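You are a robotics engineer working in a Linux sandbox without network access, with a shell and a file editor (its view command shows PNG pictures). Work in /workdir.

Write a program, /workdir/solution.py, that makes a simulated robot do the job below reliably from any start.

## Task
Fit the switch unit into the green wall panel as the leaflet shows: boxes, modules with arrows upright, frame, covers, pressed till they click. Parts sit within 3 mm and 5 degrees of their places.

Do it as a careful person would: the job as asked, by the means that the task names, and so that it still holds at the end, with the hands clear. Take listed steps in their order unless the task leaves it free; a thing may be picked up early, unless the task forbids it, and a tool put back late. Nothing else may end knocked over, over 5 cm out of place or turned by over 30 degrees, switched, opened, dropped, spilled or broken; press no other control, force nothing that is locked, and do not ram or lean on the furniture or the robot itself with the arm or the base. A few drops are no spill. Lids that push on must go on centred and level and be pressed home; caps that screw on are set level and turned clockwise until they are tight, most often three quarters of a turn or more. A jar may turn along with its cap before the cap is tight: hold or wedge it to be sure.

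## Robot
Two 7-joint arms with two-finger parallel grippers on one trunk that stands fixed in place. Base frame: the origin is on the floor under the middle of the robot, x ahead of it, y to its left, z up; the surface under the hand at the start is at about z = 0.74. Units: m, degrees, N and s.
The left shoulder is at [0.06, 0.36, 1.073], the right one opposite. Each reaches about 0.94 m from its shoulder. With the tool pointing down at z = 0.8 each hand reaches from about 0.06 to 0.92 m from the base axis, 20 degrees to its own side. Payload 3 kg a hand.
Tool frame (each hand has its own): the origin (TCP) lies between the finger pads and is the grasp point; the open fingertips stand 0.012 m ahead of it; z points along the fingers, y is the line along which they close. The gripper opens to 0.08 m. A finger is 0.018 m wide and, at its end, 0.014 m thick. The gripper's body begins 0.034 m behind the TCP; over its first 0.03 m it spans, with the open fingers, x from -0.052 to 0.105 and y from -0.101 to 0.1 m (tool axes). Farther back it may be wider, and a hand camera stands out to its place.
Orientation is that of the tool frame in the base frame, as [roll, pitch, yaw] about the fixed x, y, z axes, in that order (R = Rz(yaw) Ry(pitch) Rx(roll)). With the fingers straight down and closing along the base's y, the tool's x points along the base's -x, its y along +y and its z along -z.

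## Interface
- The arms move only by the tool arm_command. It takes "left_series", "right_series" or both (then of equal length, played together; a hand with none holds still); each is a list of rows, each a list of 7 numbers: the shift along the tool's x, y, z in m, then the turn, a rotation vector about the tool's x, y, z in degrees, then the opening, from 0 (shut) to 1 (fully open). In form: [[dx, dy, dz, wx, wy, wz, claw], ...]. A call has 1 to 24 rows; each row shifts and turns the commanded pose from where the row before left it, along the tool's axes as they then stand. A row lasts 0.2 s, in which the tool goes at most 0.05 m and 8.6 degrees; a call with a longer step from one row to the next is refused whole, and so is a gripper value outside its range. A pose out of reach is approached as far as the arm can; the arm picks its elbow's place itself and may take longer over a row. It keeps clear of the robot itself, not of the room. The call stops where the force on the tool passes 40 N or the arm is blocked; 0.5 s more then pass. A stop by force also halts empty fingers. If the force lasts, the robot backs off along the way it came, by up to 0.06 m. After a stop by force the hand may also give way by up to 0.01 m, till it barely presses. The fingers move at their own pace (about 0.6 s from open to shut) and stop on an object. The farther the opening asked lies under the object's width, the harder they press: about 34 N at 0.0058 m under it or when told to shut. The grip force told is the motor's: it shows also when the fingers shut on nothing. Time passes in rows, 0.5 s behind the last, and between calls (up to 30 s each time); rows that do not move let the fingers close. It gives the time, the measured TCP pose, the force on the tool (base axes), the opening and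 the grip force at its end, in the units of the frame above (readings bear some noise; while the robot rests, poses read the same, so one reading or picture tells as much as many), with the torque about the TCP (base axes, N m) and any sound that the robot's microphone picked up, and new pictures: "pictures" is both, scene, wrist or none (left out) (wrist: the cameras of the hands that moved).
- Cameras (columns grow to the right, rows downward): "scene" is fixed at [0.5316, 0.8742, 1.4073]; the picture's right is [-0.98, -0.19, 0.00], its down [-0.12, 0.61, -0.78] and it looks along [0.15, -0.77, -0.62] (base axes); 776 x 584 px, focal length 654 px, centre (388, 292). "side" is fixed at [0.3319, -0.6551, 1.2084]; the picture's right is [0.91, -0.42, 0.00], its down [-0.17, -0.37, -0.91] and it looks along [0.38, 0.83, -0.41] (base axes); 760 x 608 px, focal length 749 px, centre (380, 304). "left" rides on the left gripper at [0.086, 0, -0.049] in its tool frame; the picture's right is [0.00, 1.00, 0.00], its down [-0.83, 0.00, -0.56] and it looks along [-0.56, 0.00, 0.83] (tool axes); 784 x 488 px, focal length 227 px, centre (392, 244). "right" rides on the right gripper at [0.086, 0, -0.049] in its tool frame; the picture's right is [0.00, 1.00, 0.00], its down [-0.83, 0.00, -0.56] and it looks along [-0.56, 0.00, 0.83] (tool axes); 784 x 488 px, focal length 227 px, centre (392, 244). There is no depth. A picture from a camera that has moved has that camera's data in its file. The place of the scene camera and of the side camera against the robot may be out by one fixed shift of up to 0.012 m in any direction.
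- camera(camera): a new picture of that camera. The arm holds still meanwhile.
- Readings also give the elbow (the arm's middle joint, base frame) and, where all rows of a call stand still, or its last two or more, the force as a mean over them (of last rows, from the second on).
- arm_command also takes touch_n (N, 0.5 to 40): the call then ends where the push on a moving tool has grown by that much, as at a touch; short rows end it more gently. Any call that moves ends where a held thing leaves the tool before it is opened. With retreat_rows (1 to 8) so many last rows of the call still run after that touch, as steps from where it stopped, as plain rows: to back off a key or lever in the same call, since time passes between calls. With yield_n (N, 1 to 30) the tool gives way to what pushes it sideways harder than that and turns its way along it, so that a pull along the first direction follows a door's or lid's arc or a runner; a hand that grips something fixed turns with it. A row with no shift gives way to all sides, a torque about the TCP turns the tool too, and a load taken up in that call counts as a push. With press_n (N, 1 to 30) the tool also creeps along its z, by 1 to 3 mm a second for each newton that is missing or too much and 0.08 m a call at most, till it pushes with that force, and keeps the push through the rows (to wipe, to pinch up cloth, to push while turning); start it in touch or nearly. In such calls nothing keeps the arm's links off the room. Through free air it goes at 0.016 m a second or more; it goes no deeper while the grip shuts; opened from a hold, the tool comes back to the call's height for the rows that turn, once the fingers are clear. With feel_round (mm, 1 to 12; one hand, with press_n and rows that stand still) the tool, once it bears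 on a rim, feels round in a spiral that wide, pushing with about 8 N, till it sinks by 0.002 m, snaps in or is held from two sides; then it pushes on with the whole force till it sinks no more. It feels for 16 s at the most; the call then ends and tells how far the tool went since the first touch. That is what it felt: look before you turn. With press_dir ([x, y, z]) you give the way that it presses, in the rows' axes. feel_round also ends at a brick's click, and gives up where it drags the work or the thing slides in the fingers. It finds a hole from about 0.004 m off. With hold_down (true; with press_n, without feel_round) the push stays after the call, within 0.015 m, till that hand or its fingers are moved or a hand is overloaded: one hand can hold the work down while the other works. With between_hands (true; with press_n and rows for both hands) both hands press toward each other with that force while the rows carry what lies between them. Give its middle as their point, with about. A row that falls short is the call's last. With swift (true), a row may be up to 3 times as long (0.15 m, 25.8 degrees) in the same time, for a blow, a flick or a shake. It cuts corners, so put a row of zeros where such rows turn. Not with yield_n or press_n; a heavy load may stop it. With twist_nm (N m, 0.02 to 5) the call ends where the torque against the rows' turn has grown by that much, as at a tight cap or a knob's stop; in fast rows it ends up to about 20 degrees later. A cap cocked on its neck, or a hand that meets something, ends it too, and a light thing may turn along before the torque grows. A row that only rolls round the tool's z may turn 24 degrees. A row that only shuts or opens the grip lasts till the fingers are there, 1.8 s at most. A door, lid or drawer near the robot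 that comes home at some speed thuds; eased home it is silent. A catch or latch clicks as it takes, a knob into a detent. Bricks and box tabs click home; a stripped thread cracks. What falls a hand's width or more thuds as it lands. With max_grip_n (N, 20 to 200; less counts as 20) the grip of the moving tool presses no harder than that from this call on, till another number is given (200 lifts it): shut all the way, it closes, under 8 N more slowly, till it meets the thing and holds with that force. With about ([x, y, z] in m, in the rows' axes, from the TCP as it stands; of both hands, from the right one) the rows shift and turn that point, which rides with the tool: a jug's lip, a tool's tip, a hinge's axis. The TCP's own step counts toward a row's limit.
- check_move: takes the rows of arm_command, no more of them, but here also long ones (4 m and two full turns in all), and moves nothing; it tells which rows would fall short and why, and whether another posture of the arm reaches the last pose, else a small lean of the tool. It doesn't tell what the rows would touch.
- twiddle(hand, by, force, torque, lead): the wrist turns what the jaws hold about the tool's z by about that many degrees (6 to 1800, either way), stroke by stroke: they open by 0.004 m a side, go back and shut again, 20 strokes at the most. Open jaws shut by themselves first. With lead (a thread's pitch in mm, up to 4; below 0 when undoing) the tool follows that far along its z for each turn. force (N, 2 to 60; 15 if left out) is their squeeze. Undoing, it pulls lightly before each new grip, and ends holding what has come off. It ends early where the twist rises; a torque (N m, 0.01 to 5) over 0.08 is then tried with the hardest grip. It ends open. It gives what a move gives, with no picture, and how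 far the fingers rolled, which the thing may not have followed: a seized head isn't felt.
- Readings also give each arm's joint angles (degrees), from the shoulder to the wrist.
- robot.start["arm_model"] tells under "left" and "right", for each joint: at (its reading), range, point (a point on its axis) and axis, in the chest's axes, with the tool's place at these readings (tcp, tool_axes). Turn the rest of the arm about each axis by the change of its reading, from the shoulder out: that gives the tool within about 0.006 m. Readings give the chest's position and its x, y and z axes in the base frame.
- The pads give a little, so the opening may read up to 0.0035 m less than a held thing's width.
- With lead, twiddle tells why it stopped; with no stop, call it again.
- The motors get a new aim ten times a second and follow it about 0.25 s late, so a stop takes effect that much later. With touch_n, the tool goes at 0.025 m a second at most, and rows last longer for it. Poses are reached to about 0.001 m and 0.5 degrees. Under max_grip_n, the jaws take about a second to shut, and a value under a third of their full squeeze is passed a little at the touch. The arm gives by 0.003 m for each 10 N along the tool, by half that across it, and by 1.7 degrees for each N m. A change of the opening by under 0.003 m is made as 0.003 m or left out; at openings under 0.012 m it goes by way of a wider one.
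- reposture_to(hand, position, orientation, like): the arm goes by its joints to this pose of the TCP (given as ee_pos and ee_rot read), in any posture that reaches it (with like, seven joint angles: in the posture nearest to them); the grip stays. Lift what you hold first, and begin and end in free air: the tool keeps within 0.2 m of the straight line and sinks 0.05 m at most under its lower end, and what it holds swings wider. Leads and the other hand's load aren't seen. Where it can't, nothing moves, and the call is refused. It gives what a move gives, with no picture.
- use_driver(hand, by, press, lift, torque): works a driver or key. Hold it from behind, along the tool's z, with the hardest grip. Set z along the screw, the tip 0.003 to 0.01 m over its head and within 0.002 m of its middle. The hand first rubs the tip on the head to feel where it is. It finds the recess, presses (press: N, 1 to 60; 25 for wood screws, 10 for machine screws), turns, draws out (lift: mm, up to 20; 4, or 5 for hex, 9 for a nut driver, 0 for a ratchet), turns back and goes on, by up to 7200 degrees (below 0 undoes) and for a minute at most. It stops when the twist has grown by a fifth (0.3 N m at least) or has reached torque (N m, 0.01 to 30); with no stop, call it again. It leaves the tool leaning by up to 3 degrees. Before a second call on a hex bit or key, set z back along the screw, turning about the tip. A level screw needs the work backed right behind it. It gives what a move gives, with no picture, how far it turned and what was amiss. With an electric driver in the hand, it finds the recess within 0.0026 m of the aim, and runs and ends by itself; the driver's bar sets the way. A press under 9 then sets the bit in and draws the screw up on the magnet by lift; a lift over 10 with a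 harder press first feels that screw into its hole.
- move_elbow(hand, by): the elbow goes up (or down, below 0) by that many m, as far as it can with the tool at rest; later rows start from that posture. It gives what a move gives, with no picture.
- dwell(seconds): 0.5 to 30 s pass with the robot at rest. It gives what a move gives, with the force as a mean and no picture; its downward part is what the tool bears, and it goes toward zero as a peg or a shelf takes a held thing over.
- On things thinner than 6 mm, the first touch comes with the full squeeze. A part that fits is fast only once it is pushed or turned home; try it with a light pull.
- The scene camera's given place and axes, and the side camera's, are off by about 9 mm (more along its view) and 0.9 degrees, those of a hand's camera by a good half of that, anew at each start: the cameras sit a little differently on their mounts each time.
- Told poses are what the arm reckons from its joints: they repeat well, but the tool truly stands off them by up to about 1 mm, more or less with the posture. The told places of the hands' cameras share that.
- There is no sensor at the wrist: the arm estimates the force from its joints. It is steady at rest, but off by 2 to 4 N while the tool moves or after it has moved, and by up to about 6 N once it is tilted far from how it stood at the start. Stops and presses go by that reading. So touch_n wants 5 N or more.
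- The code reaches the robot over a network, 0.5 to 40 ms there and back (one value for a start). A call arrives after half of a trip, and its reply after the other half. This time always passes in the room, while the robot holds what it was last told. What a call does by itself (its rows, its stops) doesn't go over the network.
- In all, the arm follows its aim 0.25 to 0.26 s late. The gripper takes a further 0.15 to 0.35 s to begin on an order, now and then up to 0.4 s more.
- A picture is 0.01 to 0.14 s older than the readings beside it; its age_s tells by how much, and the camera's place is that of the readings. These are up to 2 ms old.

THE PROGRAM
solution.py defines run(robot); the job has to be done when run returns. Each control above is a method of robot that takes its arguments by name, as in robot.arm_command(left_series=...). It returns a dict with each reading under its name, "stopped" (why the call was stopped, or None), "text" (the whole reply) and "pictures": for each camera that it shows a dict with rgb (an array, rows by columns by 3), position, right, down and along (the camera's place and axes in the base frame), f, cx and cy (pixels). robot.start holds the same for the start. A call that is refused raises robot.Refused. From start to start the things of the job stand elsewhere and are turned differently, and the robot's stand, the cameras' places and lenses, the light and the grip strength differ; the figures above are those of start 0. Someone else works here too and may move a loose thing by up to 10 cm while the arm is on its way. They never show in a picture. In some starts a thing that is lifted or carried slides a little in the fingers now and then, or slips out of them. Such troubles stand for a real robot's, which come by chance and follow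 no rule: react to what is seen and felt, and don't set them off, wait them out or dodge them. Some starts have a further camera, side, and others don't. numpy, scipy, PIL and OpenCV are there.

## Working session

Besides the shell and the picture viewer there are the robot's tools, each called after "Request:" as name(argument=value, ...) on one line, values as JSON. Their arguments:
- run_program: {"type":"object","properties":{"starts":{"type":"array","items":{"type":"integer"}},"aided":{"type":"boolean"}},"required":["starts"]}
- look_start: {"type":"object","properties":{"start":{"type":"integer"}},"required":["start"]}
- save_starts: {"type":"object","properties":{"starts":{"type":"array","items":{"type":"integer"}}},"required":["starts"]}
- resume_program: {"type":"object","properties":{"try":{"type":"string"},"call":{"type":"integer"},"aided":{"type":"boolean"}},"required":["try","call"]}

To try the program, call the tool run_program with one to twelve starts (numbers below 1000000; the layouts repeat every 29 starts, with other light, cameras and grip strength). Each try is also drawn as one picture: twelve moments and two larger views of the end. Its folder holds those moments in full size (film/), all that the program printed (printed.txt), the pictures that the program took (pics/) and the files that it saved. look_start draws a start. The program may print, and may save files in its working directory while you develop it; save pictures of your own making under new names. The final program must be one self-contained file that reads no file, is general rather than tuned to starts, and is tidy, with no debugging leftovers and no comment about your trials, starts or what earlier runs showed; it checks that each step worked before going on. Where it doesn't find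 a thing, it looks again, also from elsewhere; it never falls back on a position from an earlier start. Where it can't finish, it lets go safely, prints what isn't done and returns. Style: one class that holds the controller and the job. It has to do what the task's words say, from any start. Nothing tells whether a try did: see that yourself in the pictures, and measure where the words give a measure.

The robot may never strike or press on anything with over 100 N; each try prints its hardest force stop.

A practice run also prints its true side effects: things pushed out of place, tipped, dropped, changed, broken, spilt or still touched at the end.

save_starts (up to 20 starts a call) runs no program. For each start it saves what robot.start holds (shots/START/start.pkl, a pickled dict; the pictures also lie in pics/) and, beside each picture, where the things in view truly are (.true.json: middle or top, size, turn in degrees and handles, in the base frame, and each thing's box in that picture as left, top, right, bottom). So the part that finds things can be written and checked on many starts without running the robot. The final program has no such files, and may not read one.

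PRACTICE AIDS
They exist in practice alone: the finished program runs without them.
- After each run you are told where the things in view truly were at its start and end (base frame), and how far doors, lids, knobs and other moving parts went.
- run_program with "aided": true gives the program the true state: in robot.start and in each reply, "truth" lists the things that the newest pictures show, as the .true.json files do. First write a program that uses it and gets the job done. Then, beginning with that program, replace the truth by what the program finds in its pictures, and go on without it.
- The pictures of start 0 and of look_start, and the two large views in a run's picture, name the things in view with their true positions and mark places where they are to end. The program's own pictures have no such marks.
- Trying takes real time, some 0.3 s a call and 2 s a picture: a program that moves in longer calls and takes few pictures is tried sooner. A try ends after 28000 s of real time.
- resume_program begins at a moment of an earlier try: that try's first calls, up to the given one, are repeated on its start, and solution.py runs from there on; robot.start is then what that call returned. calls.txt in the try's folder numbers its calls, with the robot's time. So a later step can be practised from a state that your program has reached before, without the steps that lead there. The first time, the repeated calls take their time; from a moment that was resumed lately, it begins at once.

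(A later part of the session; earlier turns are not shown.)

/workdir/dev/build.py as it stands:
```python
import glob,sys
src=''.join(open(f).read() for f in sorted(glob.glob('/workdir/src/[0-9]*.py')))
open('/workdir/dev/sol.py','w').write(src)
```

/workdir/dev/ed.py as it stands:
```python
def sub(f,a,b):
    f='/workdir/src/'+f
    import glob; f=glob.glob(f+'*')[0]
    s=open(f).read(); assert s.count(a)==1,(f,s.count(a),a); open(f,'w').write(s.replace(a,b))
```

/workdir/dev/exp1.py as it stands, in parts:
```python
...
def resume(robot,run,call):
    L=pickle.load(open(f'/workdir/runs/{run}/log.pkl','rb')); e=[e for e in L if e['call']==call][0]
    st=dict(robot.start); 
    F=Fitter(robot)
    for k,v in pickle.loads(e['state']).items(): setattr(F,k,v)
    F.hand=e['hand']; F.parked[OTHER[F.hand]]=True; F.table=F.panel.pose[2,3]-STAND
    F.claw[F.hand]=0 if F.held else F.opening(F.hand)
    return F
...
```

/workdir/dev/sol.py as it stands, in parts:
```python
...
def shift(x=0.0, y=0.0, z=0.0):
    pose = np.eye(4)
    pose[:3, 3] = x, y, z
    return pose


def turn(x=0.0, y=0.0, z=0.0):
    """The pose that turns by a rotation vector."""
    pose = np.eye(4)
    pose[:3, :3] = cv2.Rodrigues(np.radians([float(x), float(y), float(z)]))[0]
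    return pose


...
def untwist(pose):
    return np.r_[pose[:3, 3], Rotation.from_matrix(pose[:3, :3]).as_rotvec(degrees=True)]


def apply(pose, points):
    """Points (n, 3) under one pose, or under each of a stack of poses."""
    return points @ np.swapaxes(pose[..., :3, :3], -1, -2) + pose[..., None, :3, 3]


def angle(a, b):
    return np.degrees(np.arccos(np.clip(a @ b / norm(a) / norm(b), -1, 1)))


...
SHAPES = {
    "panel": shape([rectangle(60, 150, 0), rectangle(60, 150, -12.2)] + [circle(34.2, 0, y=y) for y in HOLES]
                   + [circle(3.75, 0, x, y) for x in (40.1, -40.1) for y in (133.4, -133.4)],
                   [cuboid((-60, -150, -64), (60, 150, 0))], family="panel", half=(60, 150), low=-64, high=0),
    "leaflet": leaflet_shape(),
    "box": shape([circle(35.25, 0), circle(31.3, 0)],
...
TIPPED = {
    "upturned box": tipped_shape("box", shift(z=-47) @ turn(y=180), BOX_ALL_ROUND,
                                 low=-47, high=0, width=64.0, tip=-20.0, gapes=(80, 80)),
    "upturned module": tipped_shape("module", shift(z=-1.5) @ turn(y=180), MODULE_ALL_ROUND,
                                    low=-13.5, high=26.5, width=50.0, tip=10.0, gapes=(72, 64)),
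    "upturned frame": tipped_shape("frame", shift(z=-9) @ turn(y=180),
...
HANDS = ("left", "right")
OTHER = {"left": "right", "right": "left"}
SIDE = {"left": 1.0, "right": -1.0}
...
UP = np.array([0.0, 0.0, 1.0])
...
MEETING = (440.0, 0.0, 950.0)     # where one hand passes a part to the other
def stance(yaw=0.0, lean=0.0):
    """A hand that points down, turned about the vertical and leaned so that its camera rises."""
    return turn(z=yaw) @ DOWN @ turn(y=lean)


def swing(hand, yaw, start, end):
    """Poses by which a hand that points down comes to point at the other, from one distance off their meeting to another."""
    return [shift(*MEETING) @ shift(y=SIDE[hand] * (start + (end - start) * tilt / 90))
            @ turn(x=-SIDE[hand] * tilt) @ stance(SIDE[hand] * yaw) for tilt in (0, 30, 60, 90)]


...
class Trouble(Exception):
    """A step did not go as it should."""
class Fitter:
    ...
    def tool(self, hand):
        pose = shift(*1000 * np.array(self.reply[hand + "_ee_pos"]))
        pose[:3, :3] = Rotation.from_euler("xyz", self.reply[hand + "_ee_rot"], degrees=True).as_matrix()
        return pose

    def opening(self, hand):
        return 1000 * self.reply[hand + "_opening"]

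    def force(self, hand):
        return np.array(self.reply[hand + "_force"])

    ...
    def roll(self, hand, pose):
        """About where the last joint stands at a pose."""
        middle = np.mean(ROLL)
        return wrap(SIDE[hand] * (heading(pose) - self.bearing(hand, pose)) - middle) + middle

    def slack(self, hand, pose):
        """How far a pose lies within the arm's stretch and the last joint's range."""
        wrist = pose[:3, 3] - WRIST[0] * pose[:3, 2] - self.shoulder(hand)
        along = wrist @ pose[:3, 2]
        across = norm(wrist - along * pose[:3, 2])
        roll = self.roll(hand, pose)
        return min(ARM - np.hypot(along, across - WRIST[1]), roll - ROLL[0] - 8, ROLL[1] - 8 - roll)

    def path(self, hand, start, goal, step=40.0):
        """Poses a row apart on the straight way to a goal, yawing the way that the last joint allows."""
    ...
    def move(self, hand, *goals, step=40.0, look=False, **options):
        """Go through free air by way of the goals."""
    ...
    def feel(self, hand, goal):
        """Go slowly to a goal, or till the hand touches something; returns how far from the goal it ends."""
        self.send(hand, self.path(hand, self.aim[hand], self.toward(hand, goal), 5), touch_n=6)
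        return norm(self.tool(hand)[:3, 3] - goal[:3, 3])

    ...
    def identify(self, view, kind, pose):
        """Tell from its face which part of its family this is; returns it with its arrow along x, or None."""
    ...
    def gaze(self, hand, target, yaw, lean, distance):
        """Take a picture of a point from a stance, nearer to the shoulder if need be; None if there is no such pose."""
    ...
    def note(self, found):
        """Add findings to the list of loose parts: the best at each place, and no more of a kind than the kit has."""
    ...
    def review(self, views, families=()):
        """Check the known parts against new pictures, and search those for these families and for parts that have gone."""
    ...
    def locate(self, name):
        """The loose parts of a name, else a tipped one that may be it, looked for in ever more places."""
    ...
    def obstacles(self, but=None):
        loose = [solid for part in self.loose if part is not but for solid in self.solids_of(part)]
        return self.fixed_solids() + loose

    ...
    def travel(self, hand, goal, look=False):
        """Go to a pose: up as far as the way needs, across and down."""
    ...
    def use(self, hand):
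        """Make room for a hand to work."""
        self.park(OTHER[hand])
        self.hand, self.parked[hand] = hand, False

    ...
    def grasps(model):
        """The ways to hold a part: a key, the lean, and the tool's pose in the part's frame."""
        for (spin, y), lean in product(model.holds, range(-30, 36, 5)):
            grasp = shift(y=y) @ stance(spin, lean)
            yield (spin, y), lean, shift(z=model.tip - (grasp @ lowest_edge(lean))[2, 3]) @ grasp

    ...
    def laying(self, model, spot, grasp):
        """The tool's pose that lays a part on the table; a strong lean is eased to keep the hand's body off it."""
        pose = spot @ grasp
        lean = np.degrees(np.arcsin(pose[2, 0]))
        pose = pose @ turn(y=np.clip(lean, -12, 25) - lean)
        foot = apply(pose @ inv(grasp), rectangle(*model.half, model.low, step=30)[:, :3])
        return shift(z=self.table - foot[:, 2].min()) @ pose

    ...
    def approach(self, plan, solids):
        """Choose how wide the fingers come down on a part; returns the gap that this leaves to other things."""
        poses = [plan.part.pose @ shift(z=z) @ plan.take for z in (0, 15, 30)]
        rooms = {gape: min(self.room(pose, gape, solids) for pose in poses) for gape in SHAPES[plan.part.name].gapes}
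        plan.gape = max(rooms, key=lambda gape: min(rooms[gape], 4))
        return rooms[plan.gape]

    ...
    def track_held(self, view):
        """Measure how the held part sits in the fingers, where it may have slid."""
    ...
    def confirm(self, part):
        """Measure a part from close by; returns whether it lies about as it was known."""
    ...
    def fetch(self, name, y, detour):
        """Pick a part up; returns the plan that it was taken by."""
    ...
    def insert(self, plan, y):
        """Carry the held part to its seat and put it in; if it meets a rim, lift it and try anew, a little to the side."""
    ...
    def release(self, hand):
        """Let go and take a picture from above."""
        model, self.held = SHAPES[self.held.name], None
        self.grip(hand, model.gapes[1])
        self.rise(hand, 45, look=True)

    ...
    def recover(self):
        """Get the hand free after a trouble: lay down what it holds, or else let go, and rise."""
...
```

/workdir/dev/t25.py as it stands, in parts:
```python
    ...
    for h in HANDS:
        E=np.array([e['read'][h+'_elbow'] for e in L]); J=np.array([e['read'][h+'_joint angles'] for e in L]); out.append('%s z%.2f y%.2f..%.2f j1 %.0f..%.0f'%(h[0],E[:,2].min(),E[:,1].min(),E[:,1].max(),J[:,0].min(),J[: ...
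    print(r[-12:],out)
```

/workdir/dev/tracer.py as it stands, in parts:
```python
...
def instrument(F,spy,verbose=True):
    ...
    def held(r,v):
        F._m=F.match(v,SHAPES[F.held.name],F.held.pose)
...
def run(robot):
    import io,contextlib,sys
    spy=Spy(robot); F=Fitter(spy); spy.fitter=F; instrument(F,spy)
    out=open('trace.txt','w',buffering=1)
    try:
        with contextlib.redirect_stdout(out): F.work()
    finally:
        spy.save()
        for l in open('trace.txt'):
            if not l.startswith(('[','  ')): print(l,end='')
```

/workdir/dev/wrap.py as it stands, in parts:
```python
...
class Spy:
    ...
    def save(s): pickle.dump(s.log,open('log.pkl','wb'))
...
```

```bash
cd /workdir && cat > /tmp/e2.py <<'EOF'
import sys; sys.path.insert(0,'/workdir/dev')
from ed import sub
sub('5','''                if spare > 2:
''','''                if spare > 2 and angle(-place[:3, 2], UP) < 44:
''')
sub('5','''                yield from (pose @ turn(z=spin) for spin in range(0, 360, 45))
''','''                yield from (pose @ turn(z=spin) for spin in range(0, 360, 45))

    def rests(self, part):
        """Poses on the table from which a part that lay on its side rocks upright; for an upturned one, where it lies."""
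        model = SHAPES[part.name]
        if part.name.startswith("upturned"):
            return [part.pose]
        poses = [spot @ turn(y=35) @ inv(model.own) for spot in islice(self.spots(model.family, part), 32)]
        return [shift(z=self.table - apply(pose, model.edges[:, :3])[:, 2].min()) @ pose for pose in poses]
''')
sub('6','''        parts, seats = self.locate(name), self.seats(name, y)
        plans =''','''        parts = self.locate(name)
        name, seats = parts[0].name, self.rests(parts[0]) if parts[0].name in TIPPED else self.seats(name, y)
        plans =''')
sub('6','''        if detour and all(plan.cost > 50 for plan in plans):
''','''        if detour and all(plan.cost > 50 for plan in plans):
''')
sub('6','''        seen = self.identify(view, model.family, pose)
''','''        seen = self.identify(view, part.name, pose)
''')
sub('6','''            self.use(hand)
            self.grip(hand, plan.gape)
            self.travel(hand, part.pose @ plan.hover, look=True)
            if self.confirm(part) and self.approach(plan, self.obstacles(but=part)) > 0:
                break
        else:
            raise Trouble(f"the {name} was not where it seemed to be")
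        self.tried[name, hand, plan.key] += 1
''','''            way = part.name, hand, plan.key
            self.tried[way] += 1
            self.use(hand)
            self.grip(hand, plan.gape)
            self.travel(hand, part.pose @ plan.hover, look=True)
            if self.confirm(part) and self.approach(plan, self.obstacles(but=part)) > 0:
                break
            self.tried[way] -= 1
        else:
            raise Trouble(f"the {name} was not where it seemed to be")
''')
sub('6','''        self.held = Record(name=name, grasp=plan.grasp)
''','''        self.held = Record(name=part.name, grasp=plan.grasp)
''')
sub('6','''        self.tried[name, hand, plan.key] -= 1
''','''        self.tried[way] -= 1
''')
sub('6','''    def lay_down(self, spot):
        hand, part = self.hand, self.held
        pose = self.laying(SHAPES[part.name], spot, part.grasp)
        self.travel(hand, shift(z=45) @ pose)
        self.feel(hand, shift(z=-2) @ pose)
        self.release(hand)
        self.note([Record(name=part.name, pose=spot, score=0.6)])
''','''    def put(self, pose):
        """Bring the tool down to about a pose, till the held part touches the table, and let go."""
        self.travel(self.hand, shift(z=45) @ pose)
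        self.feel(self.hand, shift(z=-10) @ pose)
        self.release(self.hand)

    def lay_down(self, spot=None):
        """Lay the held part on a spot, or on the first one that is within reach."""
        hand, part = self.hand, self.held
        if spot is None:
            spots = [spot for spot in self.spots(part.name) if self.slack(hand, spot @ part.grasp) > 10]
            if not spots:
                raise Trouble(f"there is no room to lay the {part.name} down")
            spot = min(spots[:8], key=lambda spot: abs(self.roll(hand, spot @ part.grasp) + 45))
        self.put(self.laying(SHAPES[part.name], spot, part.grasp))
        self.note([Record(name=part.name, pose=spot, score=0.6)])

    def turn_over(self):
        """Pass the upturned part to the other hand, which takes it by its face."""
        giver, taker, part = self.hand, OTHER[self.hand], self.held
        model, upright = SHAPES[part.name], SHAPES[SHAPES[part.name].family]
        routes = {giver: swing(giver, -90, 130, 60), taker: swing(taker, -90 * (model.family == "frame"), 260, 130)}

        def awkward(grasp):
            pose = part.pose @ model.own @ grasp
            return norm(untwist(inv(routes[taker][-1]) @ pose)[3:]) - norm((pose - self.tool(giver))[:3, 3]) / 5

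        self.travel(giver, routes[giver][0])
        try:
            self.move(giver, *routes[giver], routes[giver][-1] @ shift(z=60), look=True)
            self.track_held(self.view)
            grasp = min((grasp for _, lean, grasp in self.grasps(upright) if not lean), key=awkward)
            self.parked[taker], goal = False, part.pose @ model.own @ grasp
            self.grip(taker, upright.gapes[0])
            self.move(taker, *routes[taker], goal @ shift(z=-45))
            self.feel(taker, goal)
            self.grip(taker, 0)
            if abs(self.opening(taker) + 1 - upright.width) > 4:
                self.grip(taker, upright.gapes[0])
                raise Trouble(f"the other hand missed the {part.name}")
            self.hand, self.held = taker, Record(name=model.family, grasp=grasp)
            self.grip(giver, model.gapes[0])
        finally:
            for hand in (OTHER[self.hand], self.hand):
                back = [pose for pose in routes[hand][::-1] if pose[2, 2] < self.aim[hand][2, 2] + 0.05]
                self.move(hand, self.aim[hand] @ shift(z=-55), *back)
                self.use(self.hand)

    def set_upright(self, plan):
        """Rock a fallen part back onto its foot, or turn an upturned one over; then see which part it is."""
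        if plan.part.name.startswith("fallen"):
            self.put(plan.place)
        else:
            self.turn_over()
            self.lay_down()
        self.grip(self.hand, 80)
        self.gaze(self.hand, self.tool(self.hand)[:3, 3] - 60 * UP, 0, 15, 200)
        self.review([self.view], [SHAPES[plan.part.name].family])
''')
sub('7','''        plan = self.fetch(name, y, True)
        if plan.spot is not None:
            self.lay_down(plan.spot)
            plan = self.fetch(name, y, False)
''','''        detour = True
        for _ in range(5):
            plan = self.fetch(name, y, detour)
            detour = plan.spot is None
            if not detour:
                self.lay_down(plan.spot)
            elif plan.part.name in TIPPED:
                self.set_upright(plan)
            else:
                break
        else:
            raise Trouble(f"the {name} could not be taken upright")
''')
sub('7','''            spots = [spot for spot in self.spots(self.held.name) if self.slack(hand, spot @ self.held.grasp) > 10]
            if spots:
                with suppress(Trouble):
                    return self.lay_down(min(spots[:8], key=lambda spot: abs(self.roll(hand, spot @ self.held.grasp) + 45)))
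''','''            with suppress(Trouble):
                return self.lay_down()
''')
sub('7','''                print(f"Trying again: {trouble}.")
''','''                print(f"Trying again: {trouble}.")
                self.upset.add(SHAPES[name].family)
''')
EOF
python3 /tmp/e2.py && python3 dev/build.py && cat > dev/exp3.py <<'EOF'
"""dev only: drops parts on purpose and lets the fitter set them upright"""
import pickle, numpy as np, contextlib, traceback
from sol import *
from exp1 import resume
from wrap import Spy
from tracer import instrument, short
def run(robot,src,call,jobs):
    spy=Spy(robot); F=resume(spy,src,call); spy.fitter=F; instrument(F,spy); out=open('trace.txt','w',buffering=1)
    def P(*a): print('[%d]'%spy.n,*a)
    def rep(h): P(h,'joints',F.reply[h+'_joint angles'],'elbow',F.reply[h+'_elbow'],'miss',untwist(inv(F.aim[h])@F.tool(h)).round(1),F.force(h),'op',F.opening(h))
    g=F.grip
    def grip(h,w):
        g(h,w)
        if F.aim[h][2,2]>-0.7: rep(h)
    F.grip=grip
    def upright(name,y):
        detour=True
        for _ in range(5):
            plan=F.fetch(name,y,detour); detour=plan.spot is None
            if not detour: F.lay_down(plan.spot)
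            elif plan.part.name in TIPPED: F.set_upright(plan); P('after',[(p.name,round(p.score,2)) for p in F.loose if SHAPES[name].family in p.name])
            else: return plan
    with contextlib.redirect_stdout(out):
      try:
        for name,y,tilt,z in jobs:
            fam=SHAPES[name].family
            for attempt in range(4):
                try:
                    if attempt: F.recover()
                    plan=upright(name,y); break
                except Trouble as t: P('TROUBLE',t)
            a=F.hand; P('=== HOLDING',name,a)
            if tilt is None: F.lay_down(); continue
            if tilt==180:
                own=SHAPES['upturned '+fam]; SHAPES['tmp']=own; old=SHAPES[name]
                # pass it to the other hand, which takes it by its back
                m=Record(**vars(old)); m.family='tmp'; m.own=inv(own.own); SHAPES[name]=m
                if fam=='frame': SHAPES['frame']=m; m.family='frame'
                sw=F.turn_over
                try:
                    flip(F,name,old,own)
                finally: SHAPES[name]=old
            else:
                r=[shift(0,0,z-MEETING[2])@shift(*MEETING)@shift(-20,SIDE[a]*60)@turn(x=-SIDE[a]*t)@stance(-SIDE[a]*90) for t in np.linspace(0,tilt,4)]
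                F.travel(a,shift(z=60)@r[0]); F.move(a,*[shift(z=60)@p for p in r],r[-1]); F.held=None; F.grip(a,80); F.move(a,*[shift(z=80)@p for p in r[::-1]])
            F.upset.add(fam); F.grip(F.hand,80); F.gaze(F.hand,np.array([430,0,F.table]),0,15,260)
            F.loose=[p for p in F.loose if p.name!=name and p.name not in TIPPED or fam=='box' and 0]; F.hide=name
            F.review([F.view],[fam]); P('=== DROPPED',[(t['name'],t['centre'],t.get('tilt')) for t in spy.truth or [] if fam in t['name']]); P([(p.name,round(p.score,2),p.pose[:3,3]) for p in F.loose if fam in p.name])
            if any(p.name in TIPPED for p in F.loose): F.loose=[p for p in F.loose if p.name!=name]
      except Exception: traceback.print_exc(file=out)
    spy.save()
def flip(F,name,old,back):
    SHAPES[name]=old
    giver,taker,part=F.hand,OTHER[F.hand],F.held
    routes={giver:swing(giver,-90,130,60),taker:swing(taker,-90*(old.family=='frame'),260,130)}
    F.travel(giver,routes[giver][0]); F.move(giver,*routes[giver],routes[giver][-1]@shift(z=60),look=True); F.track_held(F.view)
    face=part.pose@inv(back.own)
    grasp=min((g for _,lean,g in F.grasps(back) if not lean),key=lambda g:norm(untwist(inv(routes[taker][-1])@face@g)[3:])-norm((face@g-F.tool(giver))[:3,3])/5)
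    F.parked[taker]=False; F.grip(taker,back.gapes[0]); F.move(taker,*routes[taker],face@grasp@shift(z=-45)); F.feel(taker,face@grasp); F.grip(taker,0); F.grip(giver,old.gapes[0])
    F.hand,F.held=taker,Record(name='upturned '+old.family,grasp=grasp)
    for hand in (giver,taker):
        F.move(hand,F.aim[hand]@shift(z=-55),*routes[hand][::-1]); F.use(F.hand)
    F.lay_down()
EOF
python3 - <<'EOF'
import re
s=open('/workdir/dev/exp3.py').read()
a=s.index("                own=SHAPES['upturned '+fam]"); b=s.index("            else:\n                r=")
s=s[:a]+"                flip(F,name,SHAPES[name],SHAPES['upturned '+fam])\n"+s[b:]
open('/workdir/dev/exp3.py','w').write(s)
EOF
cat > solution.py <<'EOF'
import sys; sys.path.insert(0,'/workdir/dev')
import exp3
def run(robot):
    exp3.run(robot,'018_start2111',22,[('frame',0,180,0),('frame',0,None,0),('knob cover',0,180,0),('knob cover',0,None,0),('dimmer module',0,180,0),('dimmer module',0,None,0),('box',0,180,0),('box',0,None,0)])
EOF
ls runs | tail -5
```

```text
018_start2097
018_start2111
018_start2125
019_start2111
020_start2111
```

Request:
resume_program(try="018_start2111", call=22, aided=true)

```text
start 2111: the program ran to its end; ended at 428 s after 125 calls; force stops 0; side effects: dimmer module is still touched; picture: runs/021_start2111/film.png
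truly, at the start (base frame, m): grey triple frame middle [0.7, 0.05, 0.764], turned -90.0 degrees; orange cavity box middle [0.525, 0.267, 0.775], turned -90.0 degrees; orange cavity box middle [0.525, 0.37, 0.775], turned -90.0 degrees; orange cavity box middle [0.63, 0.267, 0.775], turned -90.0 degrees; black switch module middle [0.439, -0.291, 0.76], turned 112.0 degrees; rocker cover middle [0.74, 0.322, 0.761], turned -16.0 degrees; blue dimmer module middle [0.736, -0.17, 0.772], turned -65.0 degrees; knob cover middle [0.687, -0.278, 0.764], turned -131.0 degrees; red socket module middle [0.428, -0.116, 0.76], turned 164.0 degrees; socket cover middle [0.715, 0.22, 0.761], turned -90.0 degrees; green wall panel middle [0.55, 0.05, 0.784], turned -90.0 degrees; switch kit board middle [0.61, 0.05, 0.75], turned -90.0 degrees
truly, at the end (base frame, m): grey triple frame middle [0.31, 0.161, 0.744], turned 0.0 degrees; orange cavity box middle [0.525, 0.267, 0.775], turned -90.0 degrees; orange cavity box middle [0.525, 0.37, 0.775], turned -90.0 degrees; orange cavity box middle [0.63, 0.267, 0.775], turned -90.0 degrees; black switch module middle [0.439, -0.291, 0.76], turned 112.0 degrees; rocker cover middle [0.74, 0.322, 0.761], turned -16.0 degrees; blue dimmer module middle [0.439, 0.26, 0.935], turned 0.0 degrees; knob cover middle [0.31, -0.061, 0.752], turned 90.0 degrees; red socket module middle [0.428, -0.116, 0.76], turned 164.0 degrees; socket cover middle [0.715, 0.22, 0.761], turned -90.0 degrees; green wall panel middle [0.55, 0.05, 0.784], turned -90.0 degrees; switch kit board middle [0.61, 0.05, 0.75], turned -90.0 degrees
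```

```bash
cd /workdir && cut -c1-260 runs/021_start2111/trace.txt
```

```text
[0 119s] PLAN frame 0 left (180, 35.5) lean 0 cost 0 gape 26 
[2 123s]  confirm True frame 1.08 700.37 49.82 769.09 yaw 0.3 tilt 0.2
[4 126s]    feel miss 0.8 0.44 -0.02 0.71 F [ 1.1  1.4 -1.4]
[6 128s]  fetched op 13.100000000000001
[6] === HOLDING frame left
[12 146s]    feel miss 0.5 0.33 -0.39 -0.06 F [ 1.4 -2.4 -2.4]
[13] right joints [12.4, 21.1, 5.4, 132.8, 105.2, 80.7, -155.5] elbow [0.2439, -0.3119, 1.338] miss [-0.1 -0.5 -0.3  0.2 -0.1 -0. ] [-0.8 -2.3 -1.6] op 25.6
[14] left joints [-6.3, 17.3, 29.9, 142.5, 108.3, 74.3, -161.8] elbow [0.226, 0.3369, 1.3529] miss [ 0.2  0.1 -0.4 -0.1  0.   0. ] [ 0.2  2.8 -2.9] op 26.1
      call 19 t 165.4 | stopped in row 12 (right hand): the force on the tool changed by as much as was asked; the commanded pose now  []
[19 165s]    feel miss 10.1 0.17 1.10 10.06 F [1.  0.2 0.8]
[23] === DROPPED [('grey triple frame', [0.476, -0.011, 0.95], 90)]
[23] [('upturned frame', np.float64(0.79), array([310.19, 160.2 , 749.92]))]
[23 173s] PLAN frame 0 right (0, -35.5) lean 0 cost 0 gape 40 
[25 186s]  confirm True upturned frame 1.13 310.60 159.66 750.20 yaw 90.5 tilt 0.1
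[27 188s]    feel miss 1.2 0.91 -0.54 0.56 F [ 1.6 -1.3  0.2]
[29 191s]  fetched op 25.6
[34 206s]    feel miss 0.5 0.03 0.29 -0.45 F [ 0.2  4.4 -1.7]
[35] left joints [9.1, 7.4, 15.3, 155.3, 112.2, 81.2, -164.5] elbow [0.1739, 0.32, 1.376] miss [ 0.9 -0.5 -0.6  0.4 -0.3 -0. ] [ 0.9  3.6 -1.4] op 13.299999999999999
[36] right joints [6.8, 15.6, 16.9, 142.7, 110.1, 77.5, -160.9] elbow [0.2171, -0.3169, 1.3562] miss [ 0.3 -0.4  0.2  0.1 -0.   0. ] [ 1.2 -2.7 -2.2] op 39.4
      call 41 t 224.6 | stopped in row 11 (left hand): the force on the tool changed by as much as was asked; the commanded pose now l []
[41 225s]    feel miss 9.1 1.26 -0.04 9.06 F [ 1.  -0.1 -1.2]
[45] after [('frame', np.float64(0.77))]
[45 233s] PLAN frame 0 left (180, 35.5) lean 0 cost 2 gape 26 
[47 243s]  confirm True frame 1.00 310.97 159.26 748.89 yaw 90.5 tilt 0.0
[49 245s]    feel miss 0.7 0.43 -0.22 0.52 F [ 1.9 -1.5 -0.3]
[51 247s]  fetched op 13.100000000000001
[51] === HOLDING frame left
      call 53 t 251.6 | stopped in row 12 (left hand): the force on the tool changed by as much as was asked; the commanded pose now l []
[53 252s]    feel miss 10.4 -0.44 0.26 10.36 F [ 1.1 -1.8 -0.8]
[55 254s] PLAN knob cover 0 right (0, 0) lean 0 cost 2 gape 70 
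[58 264s]  confirm True knob cover 0.94 686.58 -278.61 765.10 yaw 49.2 tilt 0.4
[60 267s]    feel miss 0.6 0.35 0.51 0.10 F [ 0.2 -1.1 -0.5]
[62 270s]  fetched op 54.4
[62] === HOLDING knob cover right
[67 285s]    feel miss 0.5 -0.02 0.52 0.03 F [-0.6  1.1 -1.4]
[68] left joints [-38.6, 26.9, 59.5, 143.7, 100.0, 62.2, -74.7] elbow [0.2449, 0.4171, 1.3362] miss [-0.4 -0.1 -0.6 -0.1  0.1 -0.1] [ 0.3  0.  -1.9] op 54.199999999999996
[69] right joints [-5.3, 17.1, 29.0, 142.5, 108.5, 74.3, -161.8] elbow [0.225, -0.3349, 1.3539] miss [ 0.2 -0.1  0.3  0.   0.1 -0.1] [ 1.5 -2.1 -2.3] op 70.4
      call 74 t 304.1 | stopped in row 10 (left hand): the force on the tool changed by as much as was asked; the commanded pose now l []
[74 304s]    feel miss 13.2 0.26 0.23 13.16 F [-0.2 -1.4 -1.9]
[78] === DROPPED [('rocker cover', [0.74, 0.322, 0.761], 0), ('knob cover', [0.311, -0.06, 0.752], 180), ('socket cover', [0.715, 0.22, 0.761], 0)]
[78] [('upturned cover', np.float64(0.72), array([311.23, -59.79, 764.85])), ('socket cover', np.float64(0.7), array([715.92, 219.72, 763.57])), ('rocker cover', np.float64(0.7), array([740.46, 322.24, 763.71]))]
[78 312s] PLAN knob cover 0 left (180, 0) lean 0 cost 0 gape 70 
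[81 324s]  confirm True upturned cover 1.02 310.59 -60.20 764.23 yaw 0.6 tilt 0.2
[83 326s]    feel miss 1.2 -0.48 -1.02 0.47 F [ 0.9 -1.4 -1.5]
[85 329s]  fetched op 54.199999999999996
[89 343s]    feel miss 0.5 0.32 0.36 -0.03 F [ 2.5 -2.5 -1.2]
[90] right joints [-14.6, 17.2, 35.1, 144.3, 105.3, 74.3, -72.3] elbow [0.225, -0.354, 1.355] miss [ 0.  -0.7 -0.1 -0.1 -0.1 -0. ] [ 1.7 -2.3 -0.9] op 54.4
[91] left joints [-25.5, 22.9, 49.4, 142.0, 104.6, 66.7, -163.6] elbow [0.243, 0.3781, 1.343] miss [ 0.1 -0.1 -0.1  0.1  0.   0. ] [ 1.4  0.6 -3.1] op 70.0
      call 96 t 362.5 | stopped in row 12 (right hand): the force on the tool changed by as much as was asked; the commanded pose now  []
[96 362s]    feel miss 9.8 0.36 -0.57 9.76 F [0.1 0.5 0.2]
[100] after [('knob cover', np.float64(0.74)), ('socket cover', np.float64(0.7)), ('rocker cover', np.float64(0.7))]
[100 370s] PLAN knob cover 0 right (0, 0) lean 0 cost 1 gape 70 
[102 376s]  confirm True knob cover 0.96 310.53 -60.81 753.05 yaw 0.5 tilt 0.9
[104 380s]    feel miss 1.5 0.83 0.68 1.05 F [ 1.  -1.   0.2]
[106 382s]  fetched op 54.4
[106] === HOLDING knob cover right
      call 108 t 388.2 | stopped in row 10 (right hand): the force on the tool changed by as much as was asked; the commanded pose now  []
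[108 388s]    feel miss 12.0 -0.44 -0.27 11.96 F [ 0.3 -0.1  1.3]
[110 391s] PLAN dimmer module 0 right (0, 0) lean 0 cost 1 gape 62 
[111 395s]  confirm True dimmer module 1.00 736.17 -169.80 780.14 yaw 25.2 tilt 0.2
[113 398s]    feel miss 0.2 -0.05 0.07 0.16 F [ 1.6 -0.1  1. ]
[115 400s]  fetched op 41.4
[115] === HOLDING dimmer module right
[120 415s]    feel miss 0.8 0.51 0.00 0.59 F [ 1.6  2.2 -2.6]
[121] left joints [-39.5, 25.3, 58.0, 144.6, 98.4, 64.8, -73.8] elbow [0.2391, 0.417, 1.3401] miss [ 0.  -0.1  0.1 -0.2 -0.1  0.1] [ 0.2  3.1 -2.1] op 55.1
[122] right joints [-16.0, 19.7, 39.7, 142.2, 106.8, 71.0, -162.8] elbow [0.235, -0.3548, 1.349] miss [ 0.5  0.2 -0.2  0.1 -0.2  0.1] [ 1.8 -1.5 -0.5] op 62.5
Traceback (most recent call last):
  File "/workdir/dev/exp3.py", line 35, in run
    flip(F,name,SHAPES[name],SHAPES['upturned '+fam])
    ~~~~^^^^^^^^^^^^^^^^^^^^^^^^^^^^^^^^^^^^^^^^^^^^^
  File "/workdir/dev/exp3.py", line 56, in flip
    F.lay_down()
    ~~~~~~~~~~^^
  File "/workdir/dev/tracer.py", line 12, in g
    try: r=f(*a,**k)
           ~^^^^^^^^
  File "/workdir/dev/sol.py", line 1221, in lay_down
    raise Trouble(f"there is no room to lay the {part.name} down")
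sol.Trouble: there is no room to lay the upturned module down
```

View /workdir/runs/021_start2111/film.png

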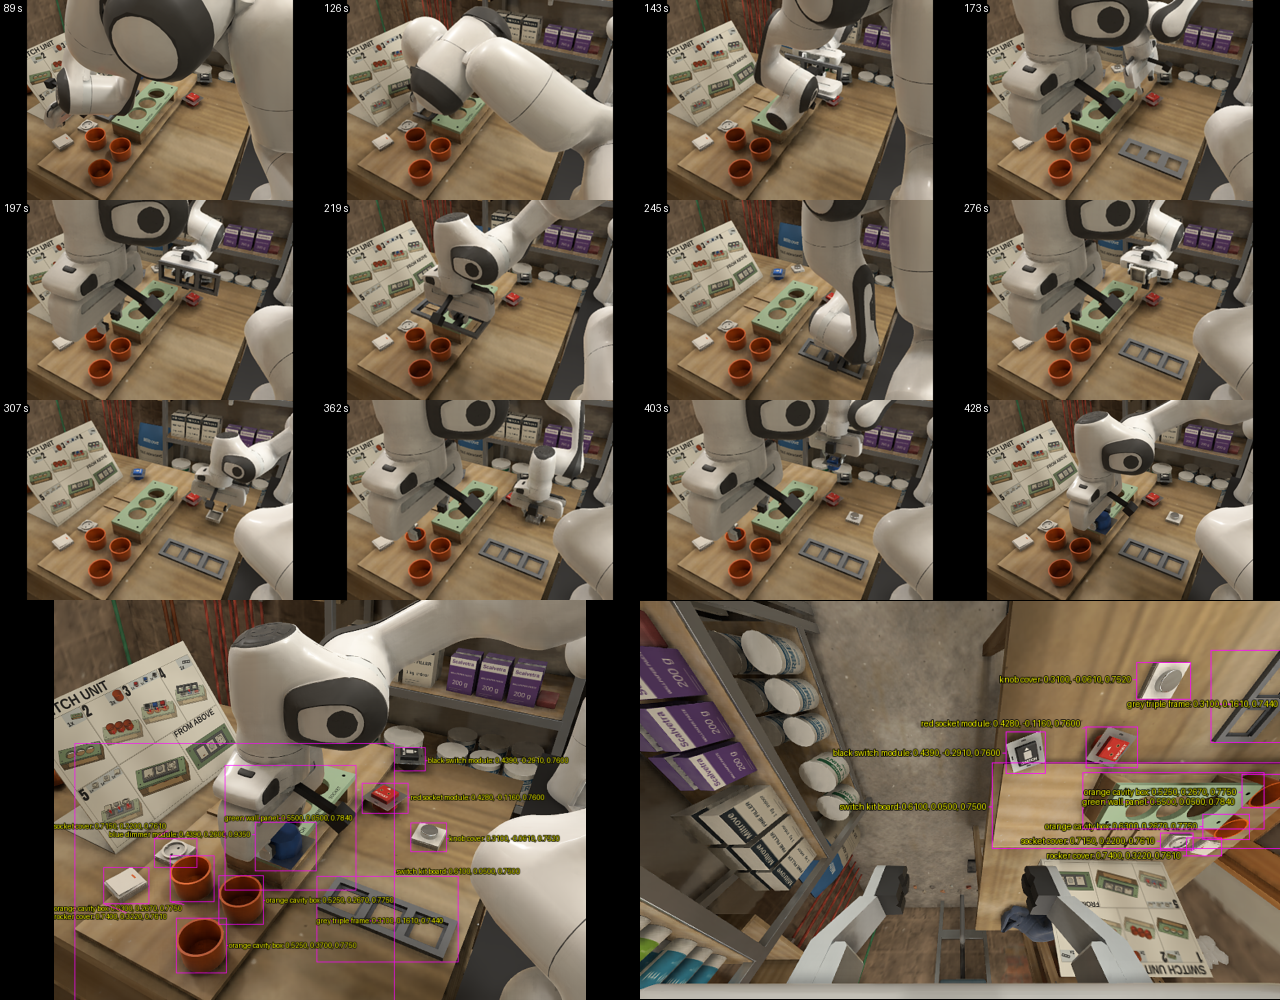

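```bash
cd /workdir && cat > /tmp/e3.py <<'EOF'
import sys; sys.path.insert(0,'/workdir/dev')
from ed import sub
sub('1','width=50.0, tip=10.0, gapes=(72, 64)','width=56.0, tip=8.0, gapes=(74, 66)')
sub('5','product((0, -110, 110, -220, 220), (-190, -240))','product(sorted(range(-220, 221, 55), key=abs), (-190, -240))')
EOF
python3 /tmp/e3.py && python3 dev/build.py && cat > solution.py <<'EOF'
import sys; sys.path.insert(0,'/workdir/dev')
import exp3
def run(robot):
    exp3.run(robot,'018_start2111',22,[('dimmer module',0,180,0),('dimmer module',0,75,850),('dimmer module',0,90,860),('dimmer module',0,None,0),('box',0,180,0),('box',0,90,850),('box',0,80,860),('box',0,None,0)])
EOF
```

```text
(no output)
```

Request:
resume_program(try="018_start2111", call=22, aided=true)

```text
start 2111: the program ran to its end; ended at 253 s after 54 calls; force stops 1, the hardest at 62 N; side effects: dimmer module is still touched; socket module is still touched; picture: runs/022_start2111/film.png
truly, at the start (base frame, m): grey triple frame middle [0.7, 0.05, 0.764], turned -90.0 degrees; orange cavity box middle [0.525, 0.267, 0.775], turned -90.0 degrees; orange cavity box middle [0.525, 0.37, 0.775], turned -90.0 degrees; orange cavity box middle [0.63, 0.267, 0.775], turned -90.0 degrees; black switch module middle [0.439, -0.291, 0.76], turned 112.0 degrees; rocker cover middle [0.74, 0.322, 0.761], turned -16.0 degrees; blue dimmer module middle [0.736, -0.17, 0.772], turned -65.0 degrees; knob cover middle [0.687, -0.278, 0.764], turned -131.0 degrees; red socket module middle [0.428, -0.116, 0.76], turned 164.0 degrees; socket cover middle [0.715, 0.22, 0.761], turned -90.0 degrees; green wall panel middle [0.55, 0.05, 0.784], turned -90.0 degrees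; switch kit board middle [0.61, 0.05, 0.75], turned -90.0 degrees
truly, at the end (base frame, m): grey triple frame middle [0.7, 0.05, 0.764], turned -90.0 degrees; orange cavity box middle [0.525, 0.267, 0.775], turned -90.0 degrees; orange cavity box middle [0.525, 0.37, 0.775], turned -90.0 degrees; orange cavity box middle [0.63, 0.267, 0.775], turned -90.0 degrees; black switch module middle [0.439, -0.291, 0.76], turned 112.0 degrees; rocker cover middle [0.74, 0.322, 0.761], turned -16.0 degrees; blue dimmer module middle [0.422, -0.039, 0.855], turned 0.0 degrees; knob cover middle [0.687, -0.278, 0.764], turned -131.0 degrees; red socket module middle [0.434, -0.118, 0.76], turned 151.0 degrees; socket cover middle [0.715, 0.22, 0.761], turned -90.0 degrees; green wall panel middle [0.55, 0.05, 0.784], turned -90.0 degrees; switch kit board middle [0.61, 0.05, 0.75], turned -90.0 degrees
```

```bash
cd /workdir && grep -v "feel miss\|stopped in row" runs/022_start2111/trace.txt | cut -c1-330
```

```text
[0 119s] PLAN dimmer module 0 right (0, 0) lean 0 cost 3 gape 62 
[3 128s]  confirm True dimmer module 1.00 736.27 -170.11 780.58 yaw 25.2 tilt 0.1
[7 134s]  fetched op 41.4
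[7] === HOLDING dimmer module right
[13] left joints [-19.8, 17.0, 38.5, 145.3, 103.6, 74.2, -72.2] elbow [0.2219, 0.3639, 1.3561] miss [-0.4  0.2 -0.1 -0.3 -0.3 -0.3] [ 0.7  2.7 -0.8] op 55.300000000000004
[14] right joints [-15.5, 19.3, 39.3, 142.4, 107.1, 71.1, -163.1] elbow [0.233, -0.3537, 1.3501] miss [ 0.3  0.2  0.2  0.1 -0.1 -0. ] [ 2.  -1.4 -1.3] op 62.5
[23] === DROPPED [('black switch module', [0.439, -0.291, 0.76], 0), ('blue dimmer module', [0.439, 0.022, 0.949], 90), ('red socket module', [0.428, -0.116, 0.76], 0)]
[23] [('socket module', np.float64(0.83), array([ 427.67, -116.23,  768.01])), ('upturned module', np.float64(0.75), array([360.35,  49.  , 753.77])), ('switch module', np.float64(0.73), array([ 439.13, -292.09,  768.43]))]
[23 175s] PLAN dimmer module 0 left (180, 0) lean 0 cost 0 gape 74 
[26 186s]  confirm True upturned module 0.85 359.88 48.55 752.78 yaw 0.4 tilt 0.5
[30 191s]  fetched op 55.300000000000004
[35] right joints [-27.3, 20.2, 45.8, 144.4, 100.8, 71.4, -71.9] elbow [0.2321, -0.3818, 1.3499] miss [-0.9  0.1  0.3 -0.2 -0.2  0. ] [ 1.5 -4.7 -2.3] op 41.4
[36] left joints [-60.9, 98.7, 74.5, 150.0, 0.2, -0.2, -108.0] elbow [0.28, 0.5911, 1.004] miss [-0.  -0.1 -0.3  0.1 -0.   0.1] [-0.1  0.3 -3.6] op 74.30000000000001
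[45] after [('socket module', np.float64(0.83)), ('dimmer module', np.float64(0.81)), ('switch module', np.float64(0.73))]
[45 232s] PLAN dimmer module 0 right (0, 0) lean 0 cost 3 gape 62 
[48 241s]  confirm True dimmer module 1.01 360.96 47.52 769.01 yaw -179.2 tilt 0.3
[52 246s]  fetched op 41.4
[52] === HOLDING dimmer module right
Traceback (most recent call last):
  File "/workdir/dev/exp3.py", line 38, in run
    F.travel(a,shift(z=60)@r[0]); F.move(a,*[shift(z=60)@p for p in r],r[-1]); F.held=None; F.grip(a,80); F.move(a,*[shift(z=80)@p for p in r[::-1]])
                                  ~~~~~~^^^^^^^^^^^^^^^^^^^^^^^^^^^^^^^^^^^^^
  File "/workdir/dev/sol.py", line 414, in move
    raise Trouble(f"the {hand} hand was stopped: {stopped}")
```

```bash
cd /workdir && cat > /tmp/e4.py <<'EOF'
import sys; sys.path.insert(0,'/workdir/dev')
from ed import sub
sub('6','''        self.travel(giver, routes[giver][0])
        try:
''','''        self.travel(giver, routes[giver][0])
        self.move(taker, routes[taker][0])
        for hand in HANDS:
            self.reply = self.robot.move_elbow(hand=hand, by=0.3)
        try:
''')
EOF
python3 /tmp/e4.py && python3 dev/build.py && sed -i 's/shift(-20,SIDE\[a\]\*60)@turn(x=-SIDE\[a\]\*t)@stance(-SIDE\[a\]\*90)/shift(-50,SIDE[a]*20)@turn(x=-SIDE[a]*t)@stance(-SIDE[a]*90)/' dev/exp3.py && cat > solution.py <<'EOF'
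import sys; sys.path.insert(0,'/workdir/dev')
import exp3
def run(robot):
    exp3.run(robot,'018_start2111',22,[('box',0,180,0),('box',0,90,885),('box',0,70,880),('dimmer module',0,75,880),('dimmer module',0,90,885),('dimmer module',0,60,880),('dimmer module',0,None,0),('box',0,None,0)])
EOF
```

```text
(no output)
```

Request:
resume_program(try="018_start2111", call=22, aided=true)

```text
start 2111: the program ran to its end; ended at 578 s after 182 calls; force stops 0; side effects: cavity box is still touched; picture: runs/023_start2111/film.png
truly, at the start (base frame, m): grey triple frame middle [0.7, 0.05, 0.764], turned -90.0 degrees; orange cavity box middle [0.525, 0.267, 0.775], turned -90.0 degrees; orange cavity box middle [0.525, 0.37, 0.775], turned -90.0 degrees; orange cavity box middle [0.63, 0.267, 0.775], turned -90.0 degrees; black switch module middle [0.439, -0.291, 0.76], turned 112.0 degrees; rocker cover middle [0.74, 0.322, 0.761], turned -16.0 degrees; blue dimmer module middle [0.736, -0.17, 0.772], turned -65.0 degrees; knob cover middle [0.687, -0.278, 0.764], turned -131.0 degrees; red socket module middle [0.428, -0.116, 0.76], turned 164.0 degrees; socket cover middle [0.715, 0.22, 0.761], turned -90.0 degrees; green wall panel middle [0.55, 0.05, 0.784], turned -90.0 degrees; switch kit board middle [0.61, 0.05, 0.75], turned -90.0 degrees
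truly, at the end (base frame, m): grey triple frame middle [0.7, 0.05, 0.764], turned -90.0 degrees; orange cavity box middle [0.311, -0.115, 0.763], turned 63.0 degrees; orange cavity box middle [0.525, 0.37, 0.775], turned -90.0 degrees; orange cavity box middle [0.048, 0.152, 0.774], turned -49.0 degrees; black switch module middle [0.439, -0.291, 0.76], turned 112.0 degrees; rocker cover middle [0.74, 0.322, 0.761], turned -16.0 degrees; blue dimmer module middle [0.31, 0.05, 0.76], turned 0.0 degrees; knob cover middle [0.687, -0.278, 0.764], turned -131.0 degrees; red socket module middle [0.433, -0.134, 0.76], turned -169.0 degrees; socket cover middle [0.715, 0.22, 0.761], turned -90.0 degrees; green wall panel middle [0.55, 0.05, 0.784], turned -90.0 degrees; switch kit board middle [0.61, 0.05, 0.75], turned -90.0 degrees
```

```bash
cd /workdir && grep -v "feel miss\|stopped in row" runs/023_start2111/trace.txt | cut -c1-330
```

```text
[0 119s] PLAN box 0 left (240, 0) lean 0 cost 0 gape 80 
[2 122s]  confirm True box 1.06 630.10 266.51 798.79 yaw -5.0 tilt 0.1
[6 128s]  fetched op 65.9
[6] === HOLDING box left
[11] right joints [-9.8, 16.4, 29.3, 144.2, 104.9, 76.7, -71.9] elbow [0.2228, -0.3471, 1.356] miss [-1.5 -0.5 -0.7 -0.2 -0.1  0. ] [ 1.9 -2.5 -2.5] op 65.3
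[12] left joints [-5.8, 17.0, 29.5, 142.6, 108.5, 74.2, -162.1] elbow [0.2241, 0.336, 1.3538] miss [ 0.1 -0.1 -0.1 -0.   0.1  0.1] [ 0.4  1.4 -1.5] op 79.69999999999999
[20] === DROPPED [('orange cavity box', [0.525, 0.267, 0.775], 0), ('orange cavity box', [0.525, 0.37, 0.775], 0), ('orange cavity box', [0.44, -0.012, 0.95], 90)]
[20] [('upturned box', np.float64(0.89), array([361.79,  48.8 , 786.6 ])), ('box', np.float64(0.61), array([524.87, 267.53, 799.78]))]
[20 169s] PLAN box 0 right (330, 0) lean 0 cost 0 gape 80 
[21 174s]  confirm True upturned box 1.08 362.08 47.70 787.12 yaw 5.0 tilt 0.6
[25 179s]  fetched op 66.19999999999999
[33] left joints [11.0, 13.3, 8.7, 145.0, 106.9, 80.5, -69.7] elbow [0.2071, 0.3192, 1.3619] miss [ 0.6  0.1 -0.5 -0.1  0.1 -0. ] [-0.3  2.9 -1.3] op 67.0
[34] right joints [5.0, 15.6, 18.8, 142.9, 110.1, 77.1, -161.0] elbow [0.2171, -0.32, 1.356] miss [-0.2  0.2  0.   0.  -0.  -0. ] [ 1.6 -1.1 -2.8] op 79.9
[42] after [('box', np.float64(0.96))]
[42 224s] PLAN box 0 left (150, 0) lean 0 cost 0 gape 80 
[44 232s]  confirm True box 1.12 358.85 49.77 786.38 yaw 5.0 tilt 0.2
[48 238s]  fetched op 65.9
[48] === HOLDING box left
      call 51 t 246.7 |  ['heard: thud']
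[51] left joints [5.1, 22.9, 17.1, 147.7, 110.0, 80.0, -172.7] elbow [0.2531, 0.318, 1.334] miss [ 0.3 -0.2  0.1 -0.1  0.1  0. ] [ 1.2  1.7 -3.3] op 79.69999999999999
[53] === DROPPED [('orange cavity box', [0.525, 0.267, 0.775], 0), ('orange cavity box', [0.525, 0.37, 0.775], 0), ('orange cavity box', [0.049, 0.152, 0.774], 88)]
[53] [('box', np.float64(0.59), array([524.66, 267.52, 798.68]))]
[53 254s] PLAN box 0 left (270, 0) lean 0 cost 0 gape 80 
[54 261s]  confirm True box 1.09 525.60 266.54 798.73 yaw -2.5 tilt 0.3
[58 267s]  fetched op 67.0
[58] === HOLDING box left
      call 61 t 273.9 |  ['heard: thud']
[61] left joints [-9.1, 15.4, 38.5, 148.5, 109.0, 53.5, -164.0] elbow [0.2121, 0.332, 1.3611] miss [ 0.5 -0.3 -1.   0.2 -0.  -0.1] [-0.6  0.7 -1. ] op 79.9
[63] === DROPPED [('orange cavity box', [0.389, -0.041, 0.763], 0), ('orange cavity box', [0.525, 0.37, 0.775], 0), ('orange cavity box', [0.049, 0.152, 0.774], 88)]
[63] [('box', np.float64(0.91), array([389.81, -40.72, 786.53]))]
[63 281s] PLAN dimmer module 0 right (0, 0) lean 0 cost 3 gape 62 
[66 291s]  confirm True dimmer module 1.02 736.46 -169.79 780.90 yaw 25.2 tilt 0.1
[70 297s]  fetched op 41.4
[70] === HOLDING dimmer module right
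[73] right joints [-10.0, 17.9, 37.1, 148.5, 109.1, 58.6, -167.1] elbow [0.2261, -0.3391, 1.3529] miss [-0.1 -0.2 -0.1  0.  -0.   0.1] [ 0.9 -2.  -0.4] op 79.9
[75] === DROPPED [('black switch module', [0.439, -0.291, 0.76], 0), ('blue dimmer module', [0.413, 0.088, 0.76], 180), ('red socket module', [0.431, -0.122, 0.76], 0)]
[75] [('socket module', np.float64(0.85), array([ 431.94, -122.34,  769.43])), ('upturned module', np.float64(0.8), array([412.3 ,  87.59, 754.68])), ('switch module', np.float64(0.73), array([ 439.13, -292.09,  768.43]))]
[75 312s] PLAN dimmer module 0 right (180, 0) lean 25 cost 81 gape 74 spot
[78 331s]  confirm True upturned module 1.08 412.81 87.18 753.69 yaw 40.2 tilt 0.7
[78 331s] PLAN dimmer module 0 right (180, 0) lean 30 cost 90 gape 74 spot
[79 341s]  confirm True upturned module 1.06 412.50 87.09 753.55 yaw 40.4 tilt 0.4
[83 347s]  fetched op 55.1
[87 354s] PLAN dimmer module 0 right (0, 0) lean 0 cost 0 gape 74 
[90 362s]  confirm True upturned module 0.95 361.05 214.35 754.29 yaw 45.5 tilt 0.4
[94 368s]  fetched op 55.300000000000004
[103] left joints [-2.9, 15.2, 21.4, 144.8, 104.9, 79.6, -71.1] elbow [0.2191, 0.3381, 1.3581] miss [-0.5 -0.4 -0.6 -0.1  0.2  0. ] [ 0.1  4.  -1.3] op 41.4
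[104] right joints [-5.5, 17.1, 29.3, 142.6, 108.4, 74.4, -161.8] elbow [0.225, -0.335, 1.3539] miss [ 0.2  0.6  0.1  0.   0.  -0. ] [ 2.6 -2.4 -1.6] op 74.30000000000001
[113] after [('socket module', np.float64(0.85)), ('switch module', np.float64(0.73)), ('dimmer module', np.float64(0.7))]
[113 414s] PLAN dimmer module 0 left (180, 0) lean 0 cost 2 gape 62 
[115 421s]  confirm True dimmer module 1.02 360.64 103.56 767.69 yaw 90.8 tilt 0.5
[119 426s]  fetched op 41.4
[119] === HOLDING dimmer module left
[122] left joints [-5.3, 24.8, 26.8, 147.4, 107.8, 76.4, -173.8] elbow [0.2619, 0.341, 1.3289] miss [ 0.6 -0.1 -0.2 -0.1  0.   0. ] [ 1.   2.3 -3. ] op 79.9
[124] === DROPPED [('black switch module', [0.439, -0.291, 0.76], 0), ('blue dimmer module', [0.358, 0.041, 0.76], 180), ('red socket module', [0.431, -0.122, 0.76], 0)]
[124] [('socket module', np.float64(0.85), array([ 431.94, -122.34,  769.43])), ('switch module', np.float64(0.73), array([ 439.13, -292.09,  768.43])), ('upturned module', np.float64(0.73), array([357.9 ,  41.  , 753.08]))]
[124 441s] PLAN dimmer module 0 left (180, 0) lean 0 cost 0 gape 74 
[126 450s]  confirm True upturned module 0.93 357.88 40.82 752.85 yaw 62.6 tilt 0.4
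[130 455s]  fetched op 55.300000000000004
[139] right joints [9.8, 14.0, 8.8, 144.9, 105.9, 81.9, -69.8] elbow [0.2109, -0.3211, 1.3598] miss [ 0.5 -0.4 -0.1  0.2  0.1  0.1] [ 1.4 -3.1 -3.4] op 41.4
[140] left joints [-61.0, 98.8, 74.8, 150.0, 2.4, -0.1, -109.9] elbow [0.279, 0.592, 1.003] miss [-0.2  0.2 -0.5  0.  -0.   0. ] [ 1.5  0.  -2.6] op 74.30000000000001
[149] after [('socket module', np.float64(0.85)), ('dimmer module', np.float64(0.82)), ('switch module', np.float64(0.73))]
[149 500s] PLAN dimmer module 0 right (0, 0) lean 0 cost 3 gape 62 
[152 509s]  confirm True dimmer module 0.95 310.53 49.99 768.80 yaw -179.8 tilt 0.9
[156 515s]  fetched op 41.4
[156] === HOLDING dimmer module right
[159] right joints [5.0, 9.7, 29.5, 148.1, 108.4, 45.0, -156.2] elbow [0.18, -0.309, 1.3719] miss [-0.3 -0.2 -0.2 -0.   0.  -0. ] [ 3.1 -0.9 -1.6] op 79.9
[161] === DROPPED [('black switch module', [0.439, -0.291, 0.76], 0), ('blue dimmer module', [0.335, 0.234, 0.76], 0), ('red socket module', [0.433, -0.134, 0.76], 0)]
[161] [('socket module', np.float64(0.79), array([ 434.56, -135.36,  768.09])), ('dimmer module', np.float64(0.79), array([334.85, 234.74, 768.07])), ('switch module', np.float64(0.73), array([ 439.13, -292.09,  768.43]))]
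[161 529s] PLAN dimmer module 0 right (0, 0) lean 0 cost 3 gape 62 
[164 542s]  confirm True dimmer module 0.97 335.43 233.22 768.53 yaw -162.3 tilt 0.8
[168 547s]  fetched op 41.4
[168] === HOLDING dimmer module right
[172 556s] PLAN box 0 right (330, 0) lean 0 cost 0 gape 80 
[174 562s]  confirm True box 1.11 386.91 -51.16 788.19 yaw -5.0 tilt 0.1
[178 568s]  fetched op 67.0
[178] === HOLDING box right
```

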